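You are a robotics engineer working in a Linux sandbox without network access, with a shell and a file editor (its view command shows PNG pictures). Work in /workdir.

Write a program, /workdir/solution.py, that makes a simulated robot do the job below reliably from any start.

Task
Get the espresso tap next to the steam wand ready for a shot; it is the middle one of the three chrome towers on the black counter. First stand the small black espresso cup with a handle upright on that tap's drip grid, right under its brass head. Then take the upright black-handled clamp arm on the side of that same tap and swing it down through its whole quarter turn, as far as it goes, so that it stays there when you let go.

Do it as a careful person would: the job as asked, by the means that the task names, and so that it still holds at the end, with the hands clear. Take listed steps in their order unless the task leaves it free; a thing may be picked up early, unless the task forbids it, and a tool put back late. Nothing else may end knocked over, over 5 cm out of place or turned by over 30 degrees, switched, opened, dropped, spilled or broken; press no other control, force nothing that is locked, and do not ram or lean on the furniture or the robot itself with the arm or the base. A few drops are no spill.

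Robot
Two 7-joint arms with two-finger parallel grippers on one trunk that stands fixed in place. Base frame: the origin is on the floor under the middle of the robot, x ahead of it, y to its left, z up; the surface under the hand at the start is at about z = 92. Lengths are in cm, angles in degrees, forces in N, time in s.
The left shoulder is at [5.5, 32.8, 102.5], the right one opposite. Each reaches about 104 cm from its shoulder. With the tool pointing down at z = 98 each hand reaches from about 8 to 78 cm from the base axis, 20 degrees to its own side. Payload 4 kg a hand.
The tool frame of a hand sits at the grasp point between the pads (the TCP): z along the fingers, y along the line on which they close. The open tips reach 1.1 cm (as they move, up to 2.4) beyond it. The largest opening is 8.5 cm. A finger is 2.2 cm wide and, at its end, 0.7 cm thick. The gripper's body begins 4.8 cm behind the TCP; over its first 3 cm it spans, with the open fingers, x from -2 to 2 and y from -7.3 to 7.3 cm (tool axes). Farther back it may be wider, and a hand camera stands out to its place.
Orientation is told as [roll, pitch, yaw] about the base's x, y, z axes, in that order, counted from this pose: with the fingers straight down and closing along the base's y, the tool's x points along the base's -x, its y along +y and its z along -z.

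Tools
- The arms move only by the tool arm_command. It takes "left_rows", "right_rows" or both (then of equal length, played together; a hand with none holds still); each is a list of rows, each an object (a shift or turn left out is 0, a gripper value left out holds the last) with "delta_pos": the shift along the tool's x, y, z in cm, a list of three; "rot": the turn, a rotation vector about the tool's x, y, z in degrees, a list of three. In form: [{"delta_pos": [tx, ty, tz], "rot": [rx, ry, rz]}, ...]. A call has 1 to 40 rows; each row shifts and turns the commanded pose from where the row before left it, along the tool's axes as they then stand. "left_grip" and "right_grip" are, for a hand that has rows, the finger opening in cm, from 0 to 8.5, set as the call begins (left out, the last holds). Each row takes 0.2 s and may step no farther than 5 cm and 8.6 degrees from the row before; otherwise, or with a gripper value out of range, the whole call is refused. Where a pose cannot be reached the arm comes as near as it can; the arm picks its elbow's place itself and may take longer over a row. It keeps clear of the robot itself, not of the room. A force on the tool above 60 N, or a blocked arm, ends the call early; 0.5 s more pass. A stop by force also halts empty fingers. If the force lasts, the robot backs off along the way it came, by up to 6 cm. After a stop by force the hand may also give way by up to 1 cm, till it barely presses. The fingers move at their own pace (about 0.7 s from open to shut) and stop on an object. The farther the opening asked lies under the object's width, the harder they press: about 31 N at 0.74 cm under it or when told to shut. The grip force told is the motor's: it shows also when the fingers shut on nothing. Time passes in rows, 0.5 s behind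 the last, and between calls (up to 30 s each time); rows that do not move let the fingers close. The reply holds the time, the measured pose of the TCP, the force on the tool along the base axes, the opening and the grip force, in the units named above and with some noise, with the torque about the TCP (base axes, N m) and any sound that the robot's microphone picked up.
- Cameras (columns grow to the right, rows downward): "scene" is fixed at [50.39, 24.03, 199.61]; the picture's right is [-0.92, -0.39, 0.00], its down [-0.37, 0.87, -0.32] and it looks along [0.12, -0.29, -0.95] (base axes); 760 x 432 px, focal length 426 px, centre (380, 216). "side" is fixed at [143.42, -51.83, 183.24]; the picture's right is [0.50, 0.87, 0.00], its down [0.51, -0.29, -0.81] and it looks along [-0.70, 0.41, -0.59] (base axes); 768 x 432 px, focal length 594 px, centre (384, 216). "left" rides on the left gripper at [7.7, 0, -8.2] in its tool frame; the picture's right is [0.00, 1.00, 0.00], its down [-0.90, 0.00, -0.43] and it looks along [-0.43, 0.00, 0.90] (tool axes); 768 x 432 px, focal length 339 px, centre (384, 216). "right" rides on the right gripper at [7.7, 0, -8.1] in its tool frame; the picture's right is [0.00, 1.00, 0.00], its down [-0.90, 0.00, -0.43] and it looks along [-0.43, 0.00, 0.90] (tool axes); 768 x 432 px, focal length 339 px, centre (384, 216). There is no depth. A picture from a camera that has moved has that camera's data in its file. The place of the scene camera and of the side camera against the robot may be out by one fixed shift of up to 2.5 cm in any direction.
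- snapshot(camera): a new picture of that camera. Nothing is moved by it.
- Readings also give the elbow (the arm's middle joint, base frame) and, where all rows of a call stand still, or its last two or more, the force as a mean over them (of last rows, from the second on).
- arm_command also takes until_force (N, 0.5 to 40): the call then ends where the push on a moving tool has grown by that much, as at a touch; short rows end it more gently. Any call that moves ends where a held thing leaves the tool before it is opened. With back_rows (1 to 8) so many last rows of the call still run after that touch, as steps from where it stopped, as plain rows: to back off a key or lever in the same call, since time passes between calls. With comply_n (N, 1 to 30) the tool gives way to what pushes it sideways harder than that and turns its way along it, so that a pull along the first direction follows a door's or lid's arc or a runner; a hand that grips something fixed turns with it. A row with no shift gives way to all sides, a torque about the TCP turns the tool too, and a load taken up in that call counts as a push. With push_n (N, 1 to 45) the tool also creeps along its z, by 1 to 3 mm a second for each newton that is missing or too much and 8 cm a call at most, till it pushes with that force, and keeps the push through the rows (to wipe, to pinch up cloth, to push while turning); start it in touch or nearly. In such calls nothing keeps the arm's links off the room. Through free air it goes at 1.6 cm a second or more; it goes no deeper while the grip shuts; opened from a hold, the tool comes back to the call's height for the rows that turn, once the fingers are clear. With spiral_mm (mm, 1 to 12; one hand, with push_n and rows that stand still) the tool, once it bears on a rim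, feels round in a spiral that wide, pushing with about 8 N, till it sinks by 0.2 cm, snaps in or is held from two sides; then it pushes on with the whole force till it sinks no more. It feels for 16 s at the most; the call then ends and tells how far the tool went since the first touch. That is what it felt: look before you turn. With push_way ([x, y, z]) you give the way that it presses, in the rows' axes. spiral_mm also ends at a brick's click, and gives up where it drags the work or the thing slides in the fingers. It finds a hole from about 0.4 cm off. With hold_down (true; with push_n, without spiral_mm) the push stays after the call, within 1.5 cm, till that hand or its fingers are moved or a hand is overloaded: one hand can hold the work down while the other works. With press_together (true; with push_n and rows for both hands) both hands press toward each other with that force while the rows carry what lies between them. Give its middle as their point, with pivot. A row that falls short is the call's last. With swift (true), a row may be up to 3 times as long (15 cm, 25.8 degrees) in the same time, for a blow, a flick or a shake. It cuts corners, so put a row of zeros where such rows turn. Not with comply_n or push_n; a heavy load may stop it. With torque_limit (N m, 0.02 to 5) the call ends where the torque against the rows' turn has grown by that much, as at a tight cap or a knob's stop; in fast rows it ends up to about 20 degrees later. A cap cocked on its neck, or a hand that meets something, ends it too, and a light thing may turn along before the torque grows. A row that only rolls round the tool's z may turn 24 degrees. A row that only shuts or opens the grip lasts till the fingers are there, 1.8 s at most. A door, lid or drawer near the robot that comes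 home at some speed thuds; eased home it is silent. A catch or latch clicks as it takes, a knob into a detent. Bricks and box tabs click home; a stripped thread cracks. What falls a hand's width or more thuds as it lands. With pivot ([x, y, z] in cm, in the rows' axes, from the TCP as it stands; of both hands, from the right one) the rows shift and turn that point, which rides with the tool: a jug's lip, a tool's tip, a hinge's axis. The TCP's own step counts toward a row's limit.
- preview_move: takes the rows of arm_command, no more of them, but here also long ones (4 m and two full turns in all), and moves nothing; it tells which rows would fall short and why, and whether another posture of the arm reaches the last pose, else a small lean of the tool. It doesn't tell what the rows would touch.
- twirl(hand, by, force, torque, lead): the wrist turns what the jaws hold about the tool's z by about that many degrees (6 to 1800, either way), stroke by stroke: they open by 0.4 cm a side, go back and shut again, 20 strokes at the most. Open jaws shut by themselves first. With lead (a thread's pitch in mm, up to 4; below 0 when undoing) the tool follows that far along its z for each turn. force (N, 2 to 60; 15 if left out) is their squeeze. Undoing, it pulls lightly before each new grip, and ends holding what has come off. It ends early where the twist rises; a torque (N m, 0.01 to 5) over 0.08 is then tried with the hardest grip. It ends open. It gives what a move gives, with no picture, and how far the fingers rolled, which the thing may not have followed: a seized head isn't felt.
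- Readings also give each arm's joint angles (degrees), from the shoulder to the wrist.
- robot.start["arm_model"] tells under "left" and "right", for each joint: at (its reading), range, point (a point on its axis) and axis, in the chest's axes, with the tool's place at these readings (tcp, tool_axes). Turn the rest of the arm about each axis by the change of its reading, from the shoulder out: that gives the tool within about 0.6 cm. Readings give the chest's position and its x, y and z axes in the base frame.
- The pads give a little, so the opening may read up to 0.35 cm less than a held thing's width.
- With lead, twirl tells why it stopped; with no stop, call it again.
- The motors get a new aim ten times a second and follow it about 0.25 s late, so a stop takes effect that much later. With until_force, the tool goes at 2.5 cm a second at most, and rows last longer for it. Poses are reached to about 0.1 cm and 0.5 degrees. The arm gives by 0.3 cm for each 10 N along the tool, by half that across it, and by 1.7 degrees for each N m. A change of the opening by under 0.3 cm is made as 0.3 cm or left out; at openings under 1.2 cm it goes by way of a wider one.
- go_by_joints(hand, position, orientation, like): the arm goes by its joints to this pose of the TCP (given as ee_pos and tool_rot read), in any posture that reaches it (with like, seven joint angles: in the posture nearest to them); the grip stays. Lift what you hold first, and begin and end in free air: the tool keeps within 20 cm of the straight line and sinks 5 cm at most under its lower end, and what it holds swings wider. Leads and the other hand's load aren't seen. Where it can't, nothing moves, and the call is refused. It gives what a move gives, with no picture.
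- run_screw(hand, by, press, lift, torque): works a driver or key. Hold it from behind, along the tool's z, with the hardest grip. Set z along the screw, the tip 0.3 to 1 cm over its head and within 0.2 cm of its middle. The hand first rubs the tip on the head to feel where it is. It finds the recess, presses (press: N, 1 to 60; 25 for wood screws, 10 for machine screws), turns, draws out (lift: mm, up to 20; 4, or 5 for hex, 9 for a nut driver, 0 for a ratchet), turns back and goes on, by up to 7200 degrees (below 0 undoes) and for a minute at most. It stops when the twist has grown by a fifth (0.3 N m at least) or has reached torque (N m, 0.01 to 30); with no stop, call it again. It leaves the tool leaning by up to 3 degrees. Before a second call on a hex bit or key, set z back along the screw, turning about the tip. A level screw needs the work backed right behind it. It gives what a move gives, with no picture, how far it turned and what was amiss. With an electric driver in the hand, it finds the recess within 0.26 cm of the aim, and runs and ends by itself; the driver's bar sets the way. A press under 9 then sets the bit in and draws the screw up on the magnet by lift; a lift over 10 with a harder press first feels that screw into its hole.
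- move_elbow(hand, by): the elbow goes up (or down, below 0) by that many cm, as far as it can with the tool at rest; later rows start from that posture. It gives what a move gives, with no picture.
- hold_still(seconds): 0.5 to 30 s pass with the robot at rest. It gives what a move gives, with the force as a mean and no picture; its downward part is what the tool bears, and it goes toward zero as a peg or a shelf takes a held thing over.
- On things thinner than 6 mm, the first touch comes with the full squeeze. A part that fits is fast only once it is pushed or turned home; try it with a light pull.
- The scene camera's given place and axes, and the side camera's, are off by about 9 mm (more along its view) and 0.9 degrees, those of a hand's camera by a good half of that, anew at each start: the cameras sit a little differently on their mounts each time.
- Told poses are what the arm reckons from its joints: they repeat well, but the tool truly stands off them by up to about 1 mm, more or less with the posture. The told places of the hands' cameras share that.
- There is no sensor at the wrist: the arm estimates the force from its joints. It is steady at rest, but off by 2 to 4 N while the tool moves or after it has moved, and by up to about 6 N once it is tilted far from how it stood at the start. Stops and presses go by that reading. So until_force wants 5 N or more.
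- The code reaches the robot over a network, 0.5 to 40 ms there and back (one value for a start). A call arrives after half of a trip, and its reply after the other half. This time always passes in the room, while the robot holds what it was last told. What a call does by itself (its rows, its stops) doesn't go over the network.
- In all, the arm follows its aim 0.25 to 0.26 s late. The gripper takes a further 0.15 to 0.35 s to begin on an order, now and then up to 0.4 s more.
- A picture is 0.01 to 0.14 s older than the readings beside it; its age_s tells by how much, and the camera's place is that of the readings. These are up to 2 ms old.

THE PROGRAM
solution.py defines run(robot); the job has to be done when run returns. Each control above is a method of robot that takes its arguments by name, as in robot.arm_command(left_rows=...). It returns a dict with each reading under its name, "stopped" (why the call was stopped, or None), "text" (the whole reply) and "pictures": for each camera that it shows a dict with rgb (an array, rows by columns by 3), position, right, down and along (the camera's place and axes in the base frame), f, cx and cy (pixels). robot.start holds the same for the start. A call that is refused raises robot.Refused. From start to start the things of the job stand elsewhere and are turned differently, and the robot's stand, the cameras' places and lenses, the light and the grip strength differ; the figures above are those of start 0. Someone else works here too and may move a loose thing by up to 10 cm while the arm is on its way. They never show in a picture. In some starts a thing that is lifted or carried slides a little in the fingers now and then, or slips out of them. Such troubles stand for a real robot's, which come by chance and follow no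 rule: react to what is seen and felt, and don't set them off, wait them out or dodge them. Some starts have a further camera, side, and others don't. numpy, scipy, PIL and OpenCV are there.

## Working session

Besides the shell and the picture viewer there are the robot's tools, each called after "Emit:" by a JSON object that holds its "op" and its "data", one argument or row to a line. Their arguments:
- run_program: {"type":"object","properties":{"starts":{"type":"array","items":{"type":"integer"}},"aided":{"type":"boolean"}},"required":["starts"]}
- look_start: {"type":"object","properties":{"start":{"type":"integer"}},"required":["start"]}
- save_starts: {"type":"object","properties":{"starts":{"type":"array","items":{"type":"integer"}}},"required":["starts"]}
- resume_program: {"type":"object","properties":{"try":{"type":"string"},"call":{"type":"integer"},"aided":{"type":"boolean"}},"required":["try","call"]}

Start 0 reads:
time: 0.0
left_ee_pos: [37.33, 33.56, 112.93]
left_tool_rot: [0.0, 0.0, 0.0]
left_wrist_force: [0.0, 0.0, 0.0]
left_wrist_torque: [0.0, 0.0, 0.0]
left_opening: 8.53
left_finger_force: 0.1
left_joint angles: [-109.1, -20.6, -77.5, 89.9, -20.2, 94.5, -149.3]
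left_elbow: [10.08, 18.09, 141.6]
right_ee_pos: [37.31, -33.49, 112.91]
right_tool_rot: [0.1, 0.1, 0.2]
right_wrist_force: [0.0, 0.0, 0.0]
right_wrist_torque: [0.0, 0.0, 0.0]
right_opening: 8.53
right_finger_force: 0.0
right_joint angles: [104.7, -28.1, 69.9, 92.9, 26.3, 96.8, 146.3]
right_elbow: [11.8, -51.39, 139.87]
chest position: [0.03, 0.01, 102.47]
chest axes: [[1.0, 0.0, 0.0], [0.0, 1.0, 0.0], [0.0, 0.0, 1.0]]
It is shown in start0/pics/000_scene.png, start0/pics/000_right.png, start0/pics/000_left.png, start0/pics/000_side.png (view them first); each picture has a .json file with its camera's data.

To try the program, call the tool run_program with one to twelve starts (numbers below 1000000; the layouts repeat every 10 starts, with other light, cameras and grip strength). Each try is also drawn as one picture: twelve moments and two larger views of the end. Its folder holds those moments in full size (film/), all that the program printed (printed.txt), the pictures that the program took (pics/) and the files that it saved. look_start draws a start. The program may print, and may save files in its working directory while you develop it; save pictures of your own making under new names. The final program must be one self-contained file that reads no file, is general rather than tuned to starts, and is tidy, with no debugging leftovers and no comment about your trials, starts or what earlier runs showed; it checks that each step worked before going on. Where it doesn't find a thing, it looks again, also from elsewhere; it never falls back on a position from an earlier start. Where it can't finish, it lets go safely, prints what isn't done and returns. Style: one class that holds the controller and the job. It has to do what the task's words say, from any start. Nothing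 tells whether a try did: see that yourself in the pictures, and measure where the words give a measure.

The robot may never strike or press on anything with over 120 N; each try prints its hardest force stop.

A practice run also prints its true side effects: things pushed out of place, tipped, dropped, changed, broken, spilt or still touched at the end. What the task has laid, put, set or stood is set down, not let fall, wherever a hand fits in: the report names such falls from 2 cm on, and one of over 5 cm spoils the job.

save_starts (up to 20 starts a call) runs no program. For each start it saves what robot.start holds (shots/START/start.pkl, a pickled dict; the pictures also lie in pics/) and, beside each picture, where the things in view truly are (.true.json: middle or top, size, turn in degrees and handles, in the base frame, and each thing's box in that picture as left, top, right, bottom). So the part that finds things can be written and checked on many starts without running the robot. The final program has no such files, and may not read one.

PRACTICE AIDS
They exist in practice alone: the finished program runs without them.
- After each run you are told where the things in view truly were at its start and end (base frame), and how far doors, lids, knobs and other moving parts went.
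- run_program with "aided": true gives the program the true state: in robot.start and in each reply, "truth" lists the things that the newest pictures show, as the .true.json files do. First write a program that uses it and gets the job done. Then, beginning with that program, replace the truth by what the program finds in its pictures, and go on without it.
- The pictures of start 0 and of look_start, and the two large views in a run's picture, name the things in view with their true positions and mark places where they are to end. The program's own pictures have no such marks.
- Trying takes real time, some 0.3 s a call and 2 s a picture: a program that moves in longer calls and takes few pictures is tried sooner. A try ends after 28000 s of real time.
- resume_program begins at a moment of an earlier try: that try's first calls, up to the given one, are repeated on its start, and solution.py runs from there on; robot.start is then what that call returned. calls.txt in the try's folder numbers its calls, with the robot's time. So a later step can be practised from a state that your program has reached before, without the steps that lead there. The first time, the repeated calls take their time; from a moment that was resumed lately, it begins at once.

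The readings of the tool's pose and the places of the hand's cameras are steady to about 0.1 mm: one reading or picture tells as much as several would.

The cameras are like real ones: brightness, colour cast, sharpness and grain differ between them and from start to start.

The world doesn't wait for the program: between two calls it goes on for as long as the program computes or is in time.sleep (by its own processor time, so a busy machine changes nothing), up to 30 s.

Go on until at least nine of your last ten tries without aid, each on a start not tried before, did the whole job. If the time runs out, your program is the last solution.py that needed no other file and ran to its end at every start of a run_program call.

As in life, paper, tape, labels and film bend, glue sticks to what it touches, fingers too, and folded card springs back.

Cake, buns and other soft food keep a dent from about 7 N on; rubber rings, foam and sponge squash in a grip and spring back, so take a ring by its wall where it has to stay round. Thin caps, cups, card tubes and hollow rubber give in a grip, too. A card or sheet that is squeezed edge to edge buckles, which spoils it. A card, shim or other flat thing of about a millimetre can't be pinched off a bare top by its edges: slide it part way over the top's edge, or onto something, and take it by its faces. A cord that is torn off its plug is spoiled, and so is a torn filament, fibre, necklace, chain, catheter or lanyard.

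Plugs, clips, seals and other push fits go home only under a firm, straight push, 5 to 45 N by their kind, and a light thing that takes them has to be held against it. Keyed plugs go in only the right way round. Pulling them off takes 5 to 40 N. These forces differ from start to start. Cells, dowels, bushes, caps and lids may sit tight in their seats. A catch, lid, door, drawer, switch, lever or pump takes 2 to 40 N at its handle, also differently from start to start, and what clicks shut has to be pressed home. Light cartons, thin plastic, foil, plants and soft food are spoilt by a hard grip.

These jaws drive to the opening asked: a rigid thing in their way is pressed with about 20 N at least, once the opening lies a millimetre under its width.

```bash
cd /workdir; ls -laR . | head -50; cat start0/pics/*.json; nproc; python3 -c "import numpy,scipy,cv2,PIL;print(numpy.__version__,scipy.__version__,cv2.__version__,PIL.__version__)"
```

```text
.:
total 16
drwxr-xr-x  4 agent agent 4096 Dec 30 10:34 .
drwxr-xr-x 22 root  root  4096 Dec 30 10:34 ..
drwxr-xr-x  2 agent agent 4096 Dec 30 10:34 pics
drwxr-xr-x  3 agent agent 4096 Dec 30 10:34 start0

./pics:
total 8
drwxr-xr-x 2 agent agent 4096 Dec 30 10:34 .
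drwxr-xr-x 4 agent agent 4096 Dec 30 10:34 ..

./start0:
total 12
drwxr-xr-x 3 agent agent 4096 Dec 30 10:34 .
drwxr-xr-x 4 agent agent 4096 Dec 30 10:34 ..
drwxr-xr-x 2 agent agent 4096 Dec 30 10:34 pics

./start0/pics:
total 1996
drwxr-xr-x 2 agent agent   4096 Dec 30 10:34 .
drwxr-xr-x 3 agent agent   4096 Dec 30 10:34 ..
-rw-r--r-- 1 agent agent    193 Jan  1  1970 000_left.json
-rw-r--r-- 1 agent agent 455608 Jan  1  1970 000_left.png
-rw-r--r-- 1 agent agent    194 Jan  1  1970 000_right.json
-rw-r--r-- 1 agent agent 401435 Jan  1  1970 000_right.png
-rw-r--r-- 1 agent agent    195 Jan  1  1970 000_scene.json
-rw-r--r-- 1 agent agent 520556 Jan  1  1970 000_scene.png
-rw-r--r-- 1 agent agent    195 Jan  1  1970 000_side.json
-rw-r--r-- 1 agent agent 630559 Jan  1  1970 000_side.png
{"position": [29.55, 33.64, 121.09], "right": [0.0007, 1.0, -0.0002], "down": [0.9033, -0.0006, 0.429], "along": [0.429, -0.0005, -0.9033], "f": 339.2, "cx": 384.0, "cy": 216.0, "age_s": 0.108}{"position": [29.52, -33.48, 121.09], "right": [-0.0024, 1.0, 0.0018], "down": [0.9039, 0.0015, 0.4277], "along": [0.4277, 0.0026, -0.9039], "f": 339.2, "cx": 384.0, "cy": 216.0, "age_s": 0.122}{"position": [50.39, 24.03, 199.61], "right": [-0.9204, -0.3911, 0.0], "down": [-0.371, 0.873, -0.3165], "along": [0.1238, -0.2913, -0.9486], "f": 425.9, "cx": 380.0, "cy": 216.0, "age_s": 0.109}{"position": [143.42, -51.83, 183.24], "right": [0.5015, 0.8652, 0.0], "down": [0.507, -0.2938, -0.8103], "along": [-0.7011, 0.4063, -0.586], "f": 593.5, "cx": 384.0, "cy": 216.0, "age_s": 0.125}2
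2.3.5 1.16.1 4.12.0 12.3.0
```

View /workdir/start0/pics/000_scene.png

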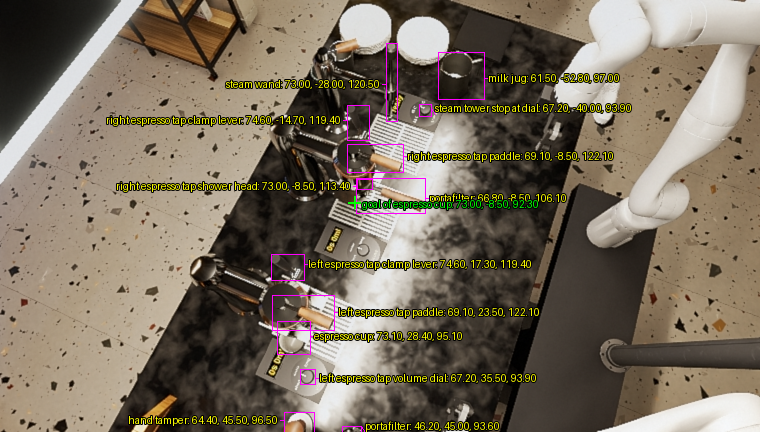

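View /workdir/start0/pics/000_side.png

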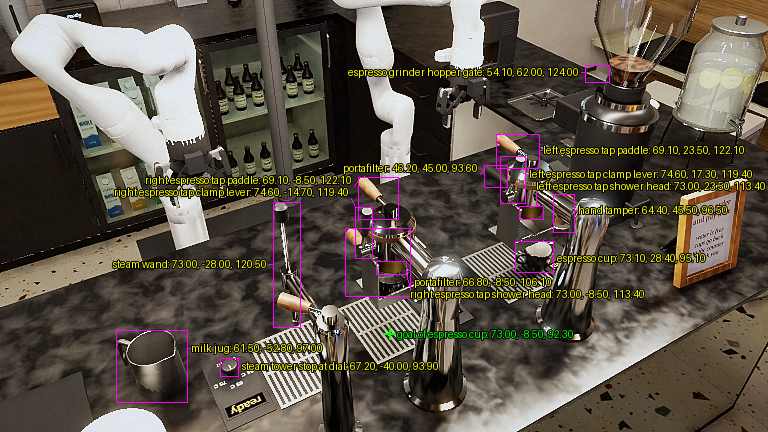

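View /workdir/start0/pics/000_left.png

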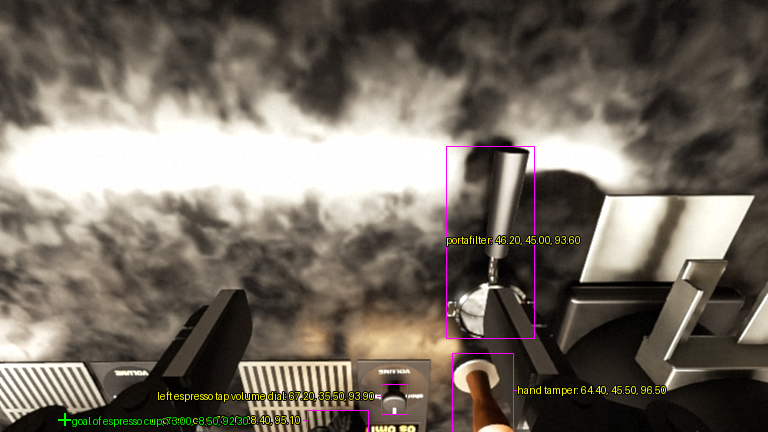

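View /workdir/start0/pics/000_right.png

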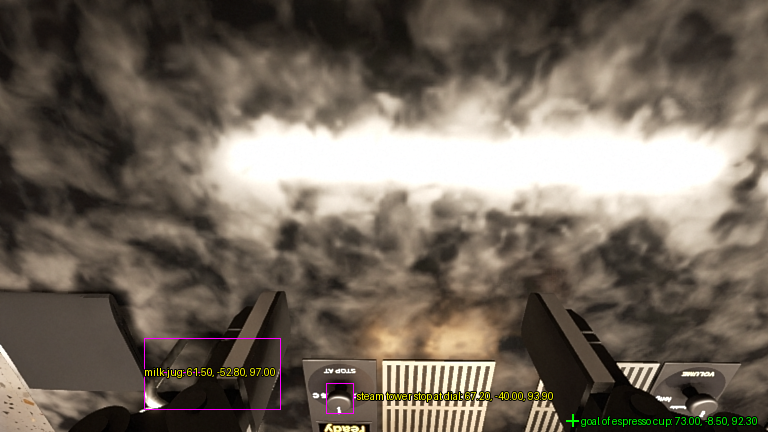

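Emit:
{"op": "save_starts", "data": {
  "starts": [0,1,2,3,4,5,6,7,8,9,10,11,12,13,14,15,16,17,18,19]
}}

```text
shots/0: start.pkl, pics/000_scene.true.json, pics/000_right.true.json, pics/000_left.true.json, pics/000_side.true.json
shots/1: start.pkl, pics/000_scene.true.json, pics/000_right.true.json, pics/000_left.true.json, pics/000_side.true.json
shots/2: start.pkl, pics/000_scene.true.json, pics/000_right.true.json, pics/000_left.true.json, pics/000_side.true.json
shots/3: start.pkl, pics/000_scene.true.json, pics/000_right.true.json, pics/000_left.true.json, pics/000_side.true.json
shots/4: start.pkl, pics/000_scene.true.json, pics/000_right.true.json, pics/000_left.true.json, pics/000_side.true.json
shots/5: start.pkl, pics/000_scene.true.json, pics/000_right.true.json, pics/000_left.true.json, pics/000_side.true.json
shots/6: start.pkl, pics/000_scene.true.json, pics/000_right.true.json, pics/000_left.true.json, pics/000_side.true.json
shots/7: start.pkl, pics/000_scene.true.json, pics/000_right.true.json, pics/000_left.true.json, pics/000_side.true.json
shots/8: start.pkl, pics/000_scene.true.json, pics/000_right.true.json, pics/000_left.true.json, pics/000_side.true.json
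shots/9: start.pkl, pics/000_scene.true.json, pics/000_right.true.json, pics/000_left.true.json, pics/000_side.true.json
shots/10: start.pkl, pics/000_scene.true.json, pics/000_right.true.json, pics/000_left.true.json, pics/000_side.true.json
shots/11: start.pkl, pics/000_scene.true.json, pics/000_right.true.json, pics/000_left.true.json, pics/000_side.true.json
shots/12: start.pkl, pics/000_scene.true.json, pics/000_right.true.json, pics/000_left.true.json, pics/000_side.true.json
shots/13: start.pkl, pics/000_scene.true.json, pics/000_right.true.json, pics/000_left.true.json, pics/000_side.true.json
shots/14: start.pkl, pics/000_scene.true.json, pics/000_right.true.json, pics/000_left.true.json, pics/000_side.true.json
shots/15: start.pkl, pics/000_scene.true.json, pics/000_right.true.json, pics/000_left.true.json, pics/000_side.true.json
shots/16: start.pkl, pics/000_scene.true.json, pics/000_right.true.json, pics/000_left.true.json, pics/000_side.true.json
shots/17: start.pkl, pics/000_scene.true.json, pics/000_right.true.json, pics/000_left.true.json, pics/000_side.true.json
shots/18: start.pkl, pics/000_scene.true.json, pics/000_right.true.json, pics/000_left.true.json, pics/000_side.true.json
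shots/19: start.pkl, pics/000_scene.true.json, pics/000_right.true.json, pics/000_left.true.json, pics/000_side.true.json
```

```bash
cd /workdir; ls shots/0 shots/0/pics; cat shots/0/pics/000_scene.true.json; echo; python3 -c "
import pickle
s=pickle.load(open('shots/0/start.pkl','rb'))
for k,v in s.items():
    if k=='pictures':
        for c,p in v.items(): print(c,{a:(b.shape if a=='rgb' else b) for a,b in p.items()})
    else: print(k,v)
"
```

```text
shots/0:
pics
start.pkl

shots/0/pics:
000_left.json
000_left.png
000_left.true.json
000_right.json
000_right.png
000_right.true.json
000_scene.json
000_scene.png
000_scene.true.json
000_side.json
000_side.png
000_side.true.json
{"time_s": 0.0, "things": [{"name": "espresso cup", "centre": [73.1, 28.4, 95.1], "size": [8.7, 6.1, 5.5], "yaw": -107.0, "tilt": 0, "foot_top_z": [92.3, 97.9], "box": [277, 321, 310, 354]}, {"name": "right espresso tap drip tray", "top": [73.0, -8.5, 92.3], "size": [11.0, 11.0], "yaw": -90.0}, {"name": "right espresso tap clamp lever", "centre": [74.6, -14.7, 119.4], "handles": [[75.5, -14.7, 123.6]], "moves": "turns", "axis": [0.0, -1.0, 0.0], "pivot": [74.0, -14.7, 116.5], "now": 0.0, "shut_open": [0.0, 85.0], "box": [347, 105, 369, 140]}, {"name": "portafilter", "centre": [46.2, 45.0, 93.6], "size": [8.6, 19.6, 3.2], "yaw": -90.0, "tilt": 0, "foot_top_z": [92.0, 95.2], "box": [342, 426, 361, 432]}, {"name": "hand tamper", "centre": [64.4, 45.5, 96.5], "size": [5.7, 5.7, 9.0], "yaw": 90.0, "tilt": 0, "foot_top_z": [92.0, 101.0], "box": [284, 412, 314, 432]}, {"name": "left espresso tap paddle", "centre": [69.1, 23.5, 122.1], "handles": [[65.5, 23.5, 122.2]], "moves": "turns", "axis": [0.0, 0.0, 1.0], "pivot": [73.0, 23.5, 121.9], "now": 0.0, "shut_open": [0.0, 50.0], "box": [272, 295, 334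, 330]}, {"name": "espresso grinder hopper gate", "centre": [54.1, 62.0, 124.0], "handles": [[50.4, 62.0, 124.0]], "moves": "slides", "axis": [1.0, 0.0, 0.0], "now": 0.0, "shut_open": [0.0, 3.0]}, {"name": "milk jug", "centre": [61.5, -52.8, 97.0], "size": [12.4, 8.5, 10.0], "yaw": -140.0, "tilt": 0, "foot_top_z": [92.0, 102.0], "box": [438, 52, 484, 99]}, {"name": "left espresso tap volume dial", "centre": [67.2, 35.5, 93.9], "handles": [[67.2, 35.5, 94.3]], "moves": "turns", "axis": [0.0, 0.0, -1.0], "pivot": [67.2, 35.5, 92.3], "now": 60.0, "shut_open": [0.0, 120.0], "box": [300, 369, 315, 384]}, {"name": "steam tower stop at dial", "centre": [67.2, -40.0, 93.9], "handles": [[67.2, -40.0, 94.3]], "moves": "turns", "axis": [0.0, 0.0, -1.0], "pivot": [67.2, -40.0, 92.3], "now": 60.0, "shut_open": [0.0, 120.0], "box": [419, 104, 431, 116]}, {"name": "steam wand", "centre": [73.0, -28.0, 120.5], "handles": [[73.0, -28.0, 128.7]], "moves": "slides", "axis": [0.0, 0.0, -1.0], "now": 0.0, "shut_open": [0.0, 9.8], "box": [386, 43, 397, 121]}, {"name": "left espresso tap shower head", "centre": [73.0, 23.5, 113.4], "moves": "slides", "axis": [0.0, 0.0, -1.0], "now": 0.0, "shut_open": [0.0, 2.7]}, {"name": "left espresso tap clamp lever", "centre": [74.6, 17.3, 119.4], "handles": [[75.5, 17.3, 123.6]], "moves": "turns", "axis": [0.0, -1.0, 0.0], "pivot": [74.0, 17.3, 116.5], "now": 0.0, "shut_open": [0.0, 85.0], "box": [271, 254, 304, 280]}, {"name": "right espresso tap paddle", "centre": [69.1, -8.5, 122.1], "handles": [[65.5, -8.5, 122.2]], "moves": "turns", "axis": [0.0, 0.0, 1.0], "pivot": [73.0, -8.5, 121.9], "now": 0.0, "shut_open": [0.0, 50.0], "box": [347, 144, 403, 172]}, {"name": "portafilter", "centre": [66.8, -8.5, 106.1], "size": [8.6, 19.6, 3.2], "yaw": -90.0, "tilt":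 0, "foot_top_z": [104.5, 107.7], "box": [356, 178, 425, 213]}, {"name": "right espresso tap shower head", "centre": [73.0, -8.5, 113.4], "moves": "slides", "axis": [0.0, 0.0, -1.0], "now": 0.0, "shut_open": [0.0, 2.7], "box": [357, 179, 372, 189]}]}
stopped None
text time: 0.0
left_ee_pos: [37.33, 33.56, 112.93]
left_tool_rot: [0.0, 0.0, 0.0]
left_wrist_force: [0.0, 0.0, 0.0]
left_wrist_torque: [0.0, 0.0, 0.0]
left_opening: 8.53
left_finger_force: 0.1
left_joint angles: [-109.1, -20.6, -77.5, 89.9, -20.2, 94.5, -149.3]
left_elbow: [10.08, 18.09, 141.6]
right_ee_pos: [37.31, -33.49, 112.91]
right_tool_rot: [0.1, 0.1, 0.2]
right_wrist_force: [0.0, 0.0, 0.0]
right_wrist_torque: [0.0, 0.0, 0.0]
right_opening: 8.53
right_finger_force: 0.0
right_joint angles: [104.7, -28.1, 69.9, 92.9, 26.3, 96.8, 146.3]
right_elbow: [11.8, -51.39, 139.87]
chest position: [0.03, 0.01, 102.47]
chest axes: [[1.0, 0.0, 0.0], [0.0, 1.0, 0.0], [0.0, 0.0, 1.0]]
time 0.0
left_ee_pos [37.33, 33.56, 112.93]
left_tool_rot [0.0, 0.0, 0.0]
left_wrist_force [0.0, 0.0, 0.0]
left_wrist_torque [0.0, 0.0, 0.0]
left_opening 8.53
left_finger_force 0.1
left_joint angles [-109.1, -20.6, -77.5, 89.9, -20.2, 94.5, -149.3]
left_elbow [10.08, 18.09, 141.6]
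right_ee_pos [37.31, -33.49, 112.91]
right_tool_rot [0.1, 0.1, 0.2]
right_wrist_force [0.0, 0.0, 0.0]
right_wrist_torque [0.0, 0.0, 0.0]
right_opening 8.53
right_finger_force 0.0
right_joint angles [104.7, -28.1, 69.9, 92.9, 26.3, 96.8, 146.3]
right_elbow [11.8, -51.39, 139.87]
chest position [0.03, 0.01, 102.47]
chest axes [[1.0, 0.0, 0.0], [0.0, 1.0, 0.0], [0.0, 0.0, 1.0]]
scene {'position': array([ 50.39,  24.03, 199.61]), 'right': array([-0.9204, -0.3911,  0.    ]), 'down': array([-0.371 ,  0.873 , -0.3165]), 'along': array([ 0.1238, -0.2913, -0.9486]), 'f': 425.9, 'cx': 380.0, 'cy': 216.0, 'age_s': 0.109, 'rgb': (432, 760, 3)}
right {'position': array([ 29.52, -33.48, 121.09]), 'right': array([-0.0024,  1.    ,  0.0018]), 'down': array([0.9039, 0.0015, 0.4277]), 'along': array([ 0.4277,  0.0026, -0.9039]), 'f': 339.2, 'cx': 384.0, 'cy': 216.0, 'age_s': 0.122, 'rgb': (432, 768, 3)}
left {'position': array([ 29.55,  33.64, 121.09]), 'right': array([ 7.e-04,  1.e+00, -2.e-04]), 'down': array([ 9.033e-01, -6.000e-04,  4.290e-01]), 'along': array([ 4.290e-01, -5.000e-04, -9.033e-01]), 'f': 339.2, 'cx': 384.0, 'cy': 216.0, 'age_s': 0.108, 'rgb': (432, 768, 3)}
side {'position': array([143.42, -51.83, 183.24]), 'right': array([0.5015, 0.8652, 0.    ]), 'down': array([ 0.507 , -0.2938, -0.8103]), 'along': array([-0.7011,  0.4063, -0.586 ]), 'f': 593.5, 'cx': 384.0, 'cy': 216.0, 'age_s': 0.125, 'rgb': (432, 768, 3)}
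arm_model {'left': {'at': [-109.09, -20.65, -77.55, 89.86, -20.18, 94.51, -149.3], 'range': [[-175.0, 175.0], [-126.0, 126.0], [-175.0, 175.0], [2.0, 145.0], [-175.0, 175.0], [-117.0, 117.0], [-175.0, 175.0]], 'point': [[6.0, 33.0, -12.84], [5.49, 32.82, 0.0], [7.32, 25.61, 19.69], [10.06, 18.09, 39.15], [28.25, 28.2, 40.57], [37.33, 33.58, 41.4], [37.33, 33.56, 24.65]], 'axis': [[0.0, 0.0, -1.0], [-0.945, -0.3271, 0.0], [0.1153, -0.3332, 0.9358], [-0.5026, 0.793, 0.3443], [0.8571, 0.5092, 0.0783], [-0.5108, 0.8597, 0.0004], [-0.0005, 0.0001, -1.0]], 'slides': [False, False, False, False, False, False, False], 'tcp': [37.33, 33.57, 10.45], 'tool_axes': [[-1.0, -0.0003, 0.0005], [-0.0003, 1.0, 0.0001], [-0.0005, 0.0001, -1.0]]}, 'right': {'at': [104.69, -28.14, 69.88, 92.87, 26.34, 96.8, 146.3], 'range': [[-175.0, 175.0], [-126.0, 126.0], [-175.0, 175.0], [2.0, 145.0], [-175.0, 175.0], [-117.0, 117.0], [-175.0, 175.0]], 'point': [[6.0, -33.0, -12.84], [6.52, -32.86, 0.0], [9.65, -42.3, 18.55], [11.82, -51.44, 37.38], [28.66, -39.45, 40.13], [37.38, -33.57, 41.38], [37.34, -33.52, 24.63]], 'axis': [[0.0, 0.0, 1.0], [-0.9673, -0.2536, 0.0], [-0.1196, 0.4563, -0.8818], [-0.5428, 0.7136, 0.4429], [-0.8243, -0.5538, -0.118], [-0.5579, 0.8299, 0.0026], [0.0018, -0.0019, 1.0]], 'slides': [False, False, False, False, False, False, False], 'tcp': [37.31, -33.5, 10.43], 'tool_axes': [[-1.0, -0.0036, 0.0018], [-0.0036, 1.0, 0.0019], [-0.0018, 0.0019, -1.0]]}}
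```

```bash
cd /workdir; python3 -c "
import json,glob,pickle
for s in range(20):
    T={}
    for f in sorted(glob.glob(f'shots/{s}/pics/*.true.json')):
        for t in json.load(open(f))['things']:
            T[(t['name'],tuple(t.get('centre',t.get('top'))))]=t
    st=pickle.load(open(f'shots/{s}/start.pkl','rb'))
    print('==',s,list(st['pictures']),st['left_ee_pos'],st['right_ee_pos'],st['chest position'],st['pictures']['scene']['position'],st['pictures']['scene']['along'],st['pictures']['scene']['f'],st['pictures']['left']['f'],st['pictures']['left']['rgb'].shape)
    for k,t in T.items():
        if any(w in k[0] for w in ['cup','drip','right espresso tap clamp','portaf','jug','tamper']):
            print('   ',k[0],k[1],t.get('yaw'),t.get('axis'),t.get('pivot'),t.get('handles'),t.get('now'),t.get('foot_top_z'))
"
```

```text
== 0 ['scene', 'right', 'left', 'side'] [37.33, 33.56, 112.93] [37.31, -33.49, 112.91] [0.03, 0.01, 102.47] [ 50.39  24.03 199.61] [ 0.1238 -0.2913 -0.9486] 425.9 339.2 (432, 768, 3)
    espresso cup (73.1, 28.4, 95.1) -107.0 None None None None [92.3, 97.9]
    right espresso tap drip tray (73.0, -8.5, 92.3) -90.0 None None None None None
    right espresso tap clamp lever (74.6, -14.7, 119.4) None [0.0, -1.0, 0.0] [74.0, -14.7, 116.5] [[75.5, -14.7, 123.6]] 0.0 None
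    portafilter (46.2, 45.0, 93.6) -90.0 None None None None [92.0, 95.2]
    hand tamper (64.4, 45.5, 96.5) 90.0 None None None None [92.0, 101.0]
    milk jug (61.5, -52.8, 97.0) -140.0 None None None None [92.0, 102.0]
    portafilter (66.8, -8.5, 106.1) -90.0 None None None None [104.5, 107.7]
== 1 ['scene', 'right', 'left', 'side'] [22.47, 63.4, 112.91] [37.37, -33.46, 112.9] [-0.01, -0.01, 102.48] [-18.51  81.15 212.35] [ 0.568  -0.4692 -0.6762] 593.5 339.2 (432, 768, 3)
    espresso cup (72.9, 58.7, 95.1) -142.0 None None None None [92.3, 97.9]
    right espresso tap drip tray (73.0, 21.5, 92.3) -90.0 None None None None None
    right espresso tap clamp lever (74.6, 15.3, 119.4) None [0.0, -1.0, 0.0] [74.0, 15.3, 116.5] [[75.5, 15.3, 123.6]] 0.0 None
    milk jug (61.5, -22.8, 97.0) -140.0 None None None None [92.0, 102.0]
    portafilter (41.5, 75.0, 93.6) -90.0 None None None None [92.0, 95.2]
    hand tamper (59.7, 75.5, 96.5) 90.0 None None None None [92.0, 101.0]
== 2 ['scene', 'right', 'left', 'side'] [37.41, 33.52, 112.93] [37.36, -33.54, 112.95] [0.0, 0.0, 102.48] [ 25.94   5.15 201.07] [ 0.5015 -0.1981 -0.8422] 563.0 339.2 (432, 768, 3)
    espresso cup (77.7, 10.8, 95.1) 27.0 None None None None [92.3, 97.8]
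    right espresso tap drip tray (78.0, -23.5, 92.3) -90.0 None None None None None
    right espresso tap clamp lever (79.6, -29.7, 119.4) None [0.0, -1.0, 0.0] [79.0, -29.7, 116.5] [[80.5, -29.7, 123.6]] 0.0 None
    portafilter (40.6, 30.0, 93.6) -90.0 None None None None [92.0, 95.2]
    hand tamper (58.8, 30.5, 96.5) 90.0 None None None None [92.0, 101.0]
    portafilter (71.8, -23.5, 106.1) -90.0 None None None None [104.5, 107.7]
== 3 ['scene', 'right', 'left', 'side'] [37.33, 33.54, 112.92] [37.37, -33.52, 112.91] [-0.0, -0.01, 102.5] [ 53.49   3.85 209.33] [ 0.1159  0.1136 -0.9868] 560.7 339.2 (432, 768, 3)
    espresso cup (74.2, 43.8, 95.1) 74.0 None None None None [92.3, 97.8]
    right espresso tap drip tray (78.0, 6.5, 92.3) -90.0 None None None None None
    right espresso tap clamp lever (79.6, 0.3, 119.4) None [0.0, -1.0, 0.0] [79.0, 0.3, 116.5] [[80.5, 0.3, 123.6]] 0.0 None
    milk jug (66.5, -37.8, 97.0) -140.0 None None None None [92.0, 102.0]
== 4 ['scene', 'right', 'left', 'side'] [37.35, 33.55, 112.92] [37.35, -33.53, 112.92] [-0.01, 0.01, 102.49] [ 47.71 -16.68 204.  ] [ 0.1143  0.0859 -0.9897] 548.8 339.2 (432, 768, 3)
    espresso cup (63.9, 11.8, 95.1) 173.0 None None None None [92.3, 97.8]
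    right espresso tap drip tray (68.0, -23.5, 92.3) -90.0 None None None None None
    right espresso tap clamp lever (69.6, -29.7, 119.4) None [0.0, -1.0, 0.0] [69.0, -29.7, 116.5] [[70.5, -29.7, 123.6]] 0.0 None
    portafilter (51.5, 30.0, 93.6) -90.0 None None None None [92.0, 95.2]
    portafilter (61.8, -23.5, 106.1) -90.0 None None None None [104.5, 107.7]
    hand tamper (69.7, 30.5, 96.5) 90.0 None None None None [92.0, 101.0]
== 5 ['scene', 'right', 'left', 'side'] [16.34, 65.55, 112.95] [37.37, -33.51, 112.93] [-0.01, -0.02, 102.49] [  6.83  12.19 219.18] [ 0.4623  0.3188 -0.8274] 593.5 339.2 (432, 768, 3)
    espresso cup (71.1, 79.2, 95.1) 4.0 None None None None [92.3, 97.8]
    right espresso tap drip tray (68.0, 46.5, 92.3) -90.0 None None None None None
    right espresso tap clamp lever (69.6, 40.3, 119.4) None [0.0, -1.0, 0.0] [69.0, 40.3, 116.5] [[70.5, 40.3, 123.6]] 0.0 None
== 6 ['scene', 'right', 'left', 'side'] [18.23, 64.87, 112.9] [37.39, -33.52, 112.9] [0.0, 0.01, 102.48] [ 38.25  13.04 219.02] [ 0.1302  0.261  -0.9565] 593.5 339.2 (432, 768, 3)
    espresso cup (67.9, 60.4, 95.1) 115.0 None None None None [92.3, 97.8]
    right espresso tap drip tray (73.0, 31.5, 92.3) -90.0 None None None None None
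    right espresso tap clamp lever (74.6, 25.3, 119.4) None [0.0, -1.0, 0.0] [74.0, 25.3, 116.5] [[75.5, 25.3, 123.6]] 0.0 None
    milk jug (61.5, -12.8, 97.0) -140.0 None None None None [92.0, 102.0]
== 7 ['scene', 'right', 'left', 'side'] [19.31, 64.87, 112.92] [37.41, -33.54, 112.95] [0.0, -0.0, 102.48] [-31.44 139.24 219.71] [ 0.4847 -0.6319 -0.6047] 593.5 339.2 (432, 768, 3)
    espresso cup (75.1, 63.8, 95.1) 97.0 None None None None [92.3, 97.8]
    right espresso tap drip tray (73.0, 31.5, 92.3) -90.0 None None None None None
    right espresso tap clamp lever (74.6, 25.3, 119.4) None [0.0, -1.0, 0.0] [74.0, 25.3, 116.5] [[75.5, 25.3, 123.6]] 0.0 None
    portafilter (33.9, 85.0, 93.6) -90.0 None None None None [92.0, 95.2]
    milk jug (61.5, -12.8, 97.0) -140.0 None None None None [92.0, 102.0]
    hand tamper (52.1, 85.5, 96.5) 90.0 None None None None [92.0, 101.0]
== 8 ['scene', 'right', 'left', 'side'] [20.46, 63.89, 112.99] [37.39, -33.5, 112.92] [-0.01, 0.02, 102.48] [ 24.42   9.21 216.18] [ 0.3946  0.2304 -0.8895] 593.5 339.2 (432, 768, 3)
    espresso cup (73.5, 59.5, 95.1) -8.0 None None None None [92.3, 97.8]
    right espresso tap drip tray (78.0, 26.5, 92.3) -90.0 None None None None None
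    right espresso tap clamp lever (79.6, 20.3, 119.4) None [0.0, -1.0, 0.0] [79.0, 20.3, 116.5] [[80.5, 20.3, 123.6]] 0.0 None
    portafilter (42.2, 80.0, 93.6) -90.0 None None None None [92.0, 95.2]
    milk jug (66.5, -17.8, 97.0) -140.0 None None None None [92.0, 102.0]
== 9 ['scene', 'right', 'left', 'side'] [37.4, 33.51, 112.94] [37.42, -33.57, 112.92] [0.0, 0.01, 102.49] [ 45.96  15.41 210.46] [ 0.1498 -0.4259 -0.8923] 487.4 339.2 (432, 768, 3)
    espresso cup (73.0, -3.6, 95.1) 48.0 None None None None [92.3, 97.8]
    right espresso tap drip tray (73.0, -38.5, 92.3) -90.0 None None None None None
    right espresso tap clamp lever (74.6, -44.7, 119.4) None [0.0, -1.0, 0.0] [74.0, -44.7, 116.5] [[75.5, -44.7, 123.6]] 0.0 None
    portafilter (52.8, 18.7, 93.6) -90.0 None None None None [92.0, 95.2]
    portafilter (66.8, -38.5, 106.1) -90.0 None None None None [104.5, 107.7]
    hand tamper (71.0, 19.2, 96.5) 90.0 None None None None [92.0, 101.0]
== 10 ['scene', 'right', 'left', 'side'] [37.35, 33.56, 112.91] [37.36, -33.53, 112.95] [0.0, 0.0, 102.47] [ 57.5   24.29 199.89] [ 0.0266 -0.2756 -0.9609] 448.5 339.2 (432, 768, 3)
    espresso cup (73.1, 28.4, 95.1) -107.0 None None None None [92.3, 97.9]
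    right espresso tap drip tray (73.0, -8.5, 92.3) -90.0 None None None None None
    right espresso tap clamp lever (74.6, -14.7, 119.4) None [0.0, -1.0, 0.0] [74.0, -14.7, 116.5] [[75.5, -14.7, 123.6]] 0.0 None
    portafilter (46.2, 45.0, 93.6) -90.0 None None None None [92.0, 95.2]
    hand tamper (64.4, 45.5, 96.5) 90.0 None None None None [92.0, 101.0]
    milk jug (61.5, -52.8, 97.0) -140.0 None None None None [92.0, 102.0]
    portafilter (66.8, -8.5, 106.1) -90.0 None None None None [104.5, 107.7]
== 11 ['scene', 'right', 'left', 'side'] [21.52, 63.42, 113.01] [37.37, -33.54, 112.95] [0.01, -0.01, 102.48] [ 13.33  12.8  211.17] [ 0.5013  0.1664 -0.8491] 593.5 339.2 (432, 768, 3)
    espresso cup (72.9, 58.7, 95.1) -142.0 None None None None [92.3, 97.9]
    right espresso tap drip tray (73.0, 21.5, 92.3) -90.0 None None None None None
    right espresso tap clamp lever (74.6, 15.3, 119.4) None [0.0, -1.0, 0.0] [74.0, 15.3, 116.5] [[75.5, 15.3, 123.6]] 0.0 None
    milk jug (61.5, -22.8, 97.0) -140.0 None None None None [92.0, 102.0]
    portafilter (41.5, 75.0, 93.6) -90.0 None None None None [92.0, 95.2]
    hand tamper (59.7, 75.5, 96.5) 90.0 None None None None [92.0, 101.0]
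== 12 ['scene', 'right', 'left', 'side'] [37.38, 33.57, 112.94] [37.35, -33.58, 112.93] [-0.0, 0.0, 102.48] [ 27.03   4.95 201.55] [ 0.4894 -0.1963 -0.8497] 559.9 339.2 (432, 768, 3)
    espresso cup (77.7, 10.8, 95.1) 27.0 None None None None [92.3, 97.8]
    right espresso tap drip tray (78.0, -23.5, 92.3) -90.0 None None None None None
    right espresso tap clamp lever (79.6, -29.7, 119.4) None [0.0, -1.0, 0.0] [79.0, -29.7, 116.5] [[80.5, -29.7, 123.6]] 0.0 None
    portafilter (40.6, 30.0, 93.6) -90.0 None None None None [92.0, 95.2]
    hand tamper (58.8, 30.5, 96.5) 90.0 None None None None [92.0, 101.0]
    portafilter (71.8, -23.5, 106.1) -90.0 None None None None [104.5, 107.7]
== 13 ['scene', 'right', 'left', 'side'] [37.33, 33.55, 112.92] [37.37, -33.56, 112.92] [-0.0, 0.0, 102.49] [ 54.37   4.65 209.42] [ 0.1033  0.1045 -0.9891] 550.4 339.2 (432, 768, 3)
    espresso cup (74.2, 43.8, 95.1) 74.0 None None None None [92.3, 97.8]
    right espresso tap drip tray (78.0, 6.5, 92.3) -90.0 None None None None None
    right espresso tap clamp lever (79.6, 0.3, 119.4) None [0.0, -1.0, 0.0] [79.0, 0.3, 116.5] [[80.5, 0.3, 123.6]] 0.0 None
    milk jug (66.5, -37.8, 97.0) -140.0 None None None None [92.0, 102.0]
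== 14 ['scene', 'right', 'left', 'side'] [37.36, 33.55, 112.9] [37.32, -33.57, 112.89] [-0.0, 0.0, 102.48] [ 29.02  15.52 200.33] [ 0.3195 -0.3278 -0.8891] 434.0 339.2 (432, 768, 3)
    espresso cup (63.9, 11.8, 95.1) 173.0 None None None None [92.3, 97.8]
    right espresso tap drip tray (68.0, -23.5, 92.3) -90.0 None None None None None
    right espresso tap clamp lever (69.6, -29.7, 119.4) None [0.0, -1.0, 0.0] [69.0, -29.7, 116.5] [[70.5, -29.7, 123.6]] 0.0 None
    portafilter (51.5, 30.0, 93.6) -90.0 None None None None [92.0, 95.2]
    portafilter (61.8, -23.5, 106.1) -90.0 None None None None [104.5, 107.7]
    hand tamper (69.7, 30.5, 96.5) 90.0 None None None None [92.0, 101.0]
== 15 ['scene', 'right', 'left', 'side'] [17.4, 65.8, 113.0] [37.41, -33.51, 112.94] [0.0, -0.03, 102.48] [ -5.75  95.67 180.36] [ 0.5587 -0.528  -0.6396] 467.9 339.2 (432, 768, 3)
    espresso cup (71.1, 79.2, 95.1) 4.0 None None None None [92.3, 97.8]
    right espresso tap drip tray (68.0, 46.5, 92.3) -90.0 None None None None None
    right espresso tap clamp lever (69.6, 40.3, 119.4) None [0.0, -1.0, 0.0] [69.0, 40.3, 116.5] [[70.5, 40.3, 123.6]] 0.0 None
== 16 ['scene', 'right', 'left', 'side'] [18.27, 64.83, 112.99] [37.36, -33.49, 112.95] [-0.0, 0.0, 102.46] [ 26.8    6.66 216.79] [ 0.238   0.3392 -0.9101] 593.5 339.2 (432, 768, 3)
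    espresso cup (67.9, 60.4, 95.1) 115.0 None None None None [92.3, 97.8]
    right espresso tap drip tray (73.0, 31.5, 92.3) -90.0 None None None None None
    right espresso tap clamp lever (74.6, 25.3, 119.4) None [0.0, -1.0, 0.0] [74.0, 25.3, 116.5] [[75.5, 25.3, 123.6]] 0.0 None
    milk jug (61.5, -12.8, 97.0) -140.0 None None None None [92.0, 102.0]
== 17 ['scene', 'right', 'left', 'side'] [18.26, 64.84, 112.95] [37.37, -33.5, 112.94] [-0.0, 0.01, 102.5] [  9.74  20.96 214.48] [ 0.5285  0.1434 -0.8367] 593.5 339.2 (432, 768, 3)
    espresso cup (75.1, 63.8, 95.1) 97.0 None None None None [92.3, 97.8]
    right espresso tap drip tray (73.0, 31.5, 92.3) -90.0 None None None None None
    right espresso tap clamp lever (74.6, 25.3, 119.4) None [0.0, -1.0, 0.0] [74.0, 25.3, 116.5] [[75.5, 25.3, 123.6]] 0.0 None
    portafilter (33.9, 85.0, 93.6) -90.0 None None None None [92.0, 95.2]
    milk jug (61.5, -12.8, 97.0) -140.0 None None None None [92.0, 102.0]
    hand tamper (52.1, 85.5, 96.5) 90.0 None None None None [92.0, 101.0]
== 18 ['scene', 'right', 'left', 'side'] [20.53, 63.93, 113.0] [37.37, -33.54, 112.88] [0.0, 0.0, 102.47] [ 24.83 -11.23 212.78] [ 0.3821  0.4087 -0.8288] 593.5 339.2 (432, 768, 3)
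    espresso cup (73.5, 59.5, 95.1) -8.0 None None None None [92.3, 97.8]
    right espresso tap drip tray (78.0, 26.5, 92.3) -90.0 None None None None None
    right espresso tap clamp lever (79.6, 20.3, 119.4) None [0.0, -1.0, 0.0] [79.0, 20.3, 116.5] [[80.5, 20.3, 123.6]] 0.0 None
    portafilter (42.2, 80.0, 93.6) -90.0 None None None None [92.0, 95.2]
    milk jug (66.5, -17.8, 97.0) -140.0 None None None None [92.0, 102.0]
== 19 ['scene', 'right', 'left', 'side'] [37.34, 33.56, 112.93] [37.4, -33.54, 112.95] [-0.0, -0.01, 102.49] [ 40.44   0.99 211.78] [ 0.2352 -0.287  -0.9286] 481.5 339.2 (432, 768, 3)
    espresso cup (73.0, -3.6, 95.1) 48.0 None None None None [92.3, 97.8]
    right espresso tap drip tray (73.0, -38.5, 92.3) -90.0 None None None None None
    right espresso tap clamp lever (74.6, -44.7, 119.4) None [0.0, -1.0, 0.0] [74.0, -44.7, 116.5] [[75.5, -44.7, 123.6]] 0.0 None
    portafilter (52.8, 18.7, 93.6) -90.0 None None None None [92.0, 95.2]
    portafilter (66.8, -38.5, 106.1) -90.0 None None None None [104.5, 107.7]
    jug rinser star plate (12.0, 58.0, 94.3) None [0.0, 0.0, -1.0] None None -0.0 None
    hand tamper (71.0, 19.2, 96.5) 90.0 None None None None [92.0, 101.0]
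```

```bash
cd /workdir; mkdir -p v; cat > mont.py <<'E'
import sys,cv2,numpy as np
def mont(files,out,cols=2,scale=1.0,labels=None):
    ims=[]
    for i,f in enumerate(files):
        im=cv2.imread(f) if isinstance(f,str) else f.copy()
        if scale!=1: im=cv2.resize(im,None,fx=scale,fy=scale,interpolation=cv2.INTER_AREA if scale<1 else cv2.INTER_CUBIC)
        lab=labels[i] if labels else (f[-40:] if isinstance(f,str) else str(i))
        cv2.putText(im,lab,(5,15),0,0.5,(0,255,255),1)
        ims.append(im)
    H=max(i.shape[0] for i in ims);W=max(i.shape[1] for i in ims)
    rows=(len(ims)+cols-1)//cols
    M=np.zeros((rows*H,cols*W,3),np.uint8)
    for i,im in enumerate(ims):
        r,c=divmod(i,cols);M[r*H:r*H+im.shape[0],c*W:c*W+im.shape[1]]=im
    cv2.imwrite(out,M)
if __name__=='__main__':
    mont(sys.argv[4:],sys.argv[1],int(sys.argv[2]),float(sys.argv[3]))
E
python3 mont.py v/m1.png 2 1 shots/{0,1,2,3,4,5}/pics/000_scene.png; python3 mont.py v/m2.png 2 1 shots/{6,7,8,9,14,15}/pics/000_scene.png;  python3 mont.py v/m3.png 2 1 shots/{0,1,2,3,4,5}/pics/000_side.png
```

```text
(no output)
```

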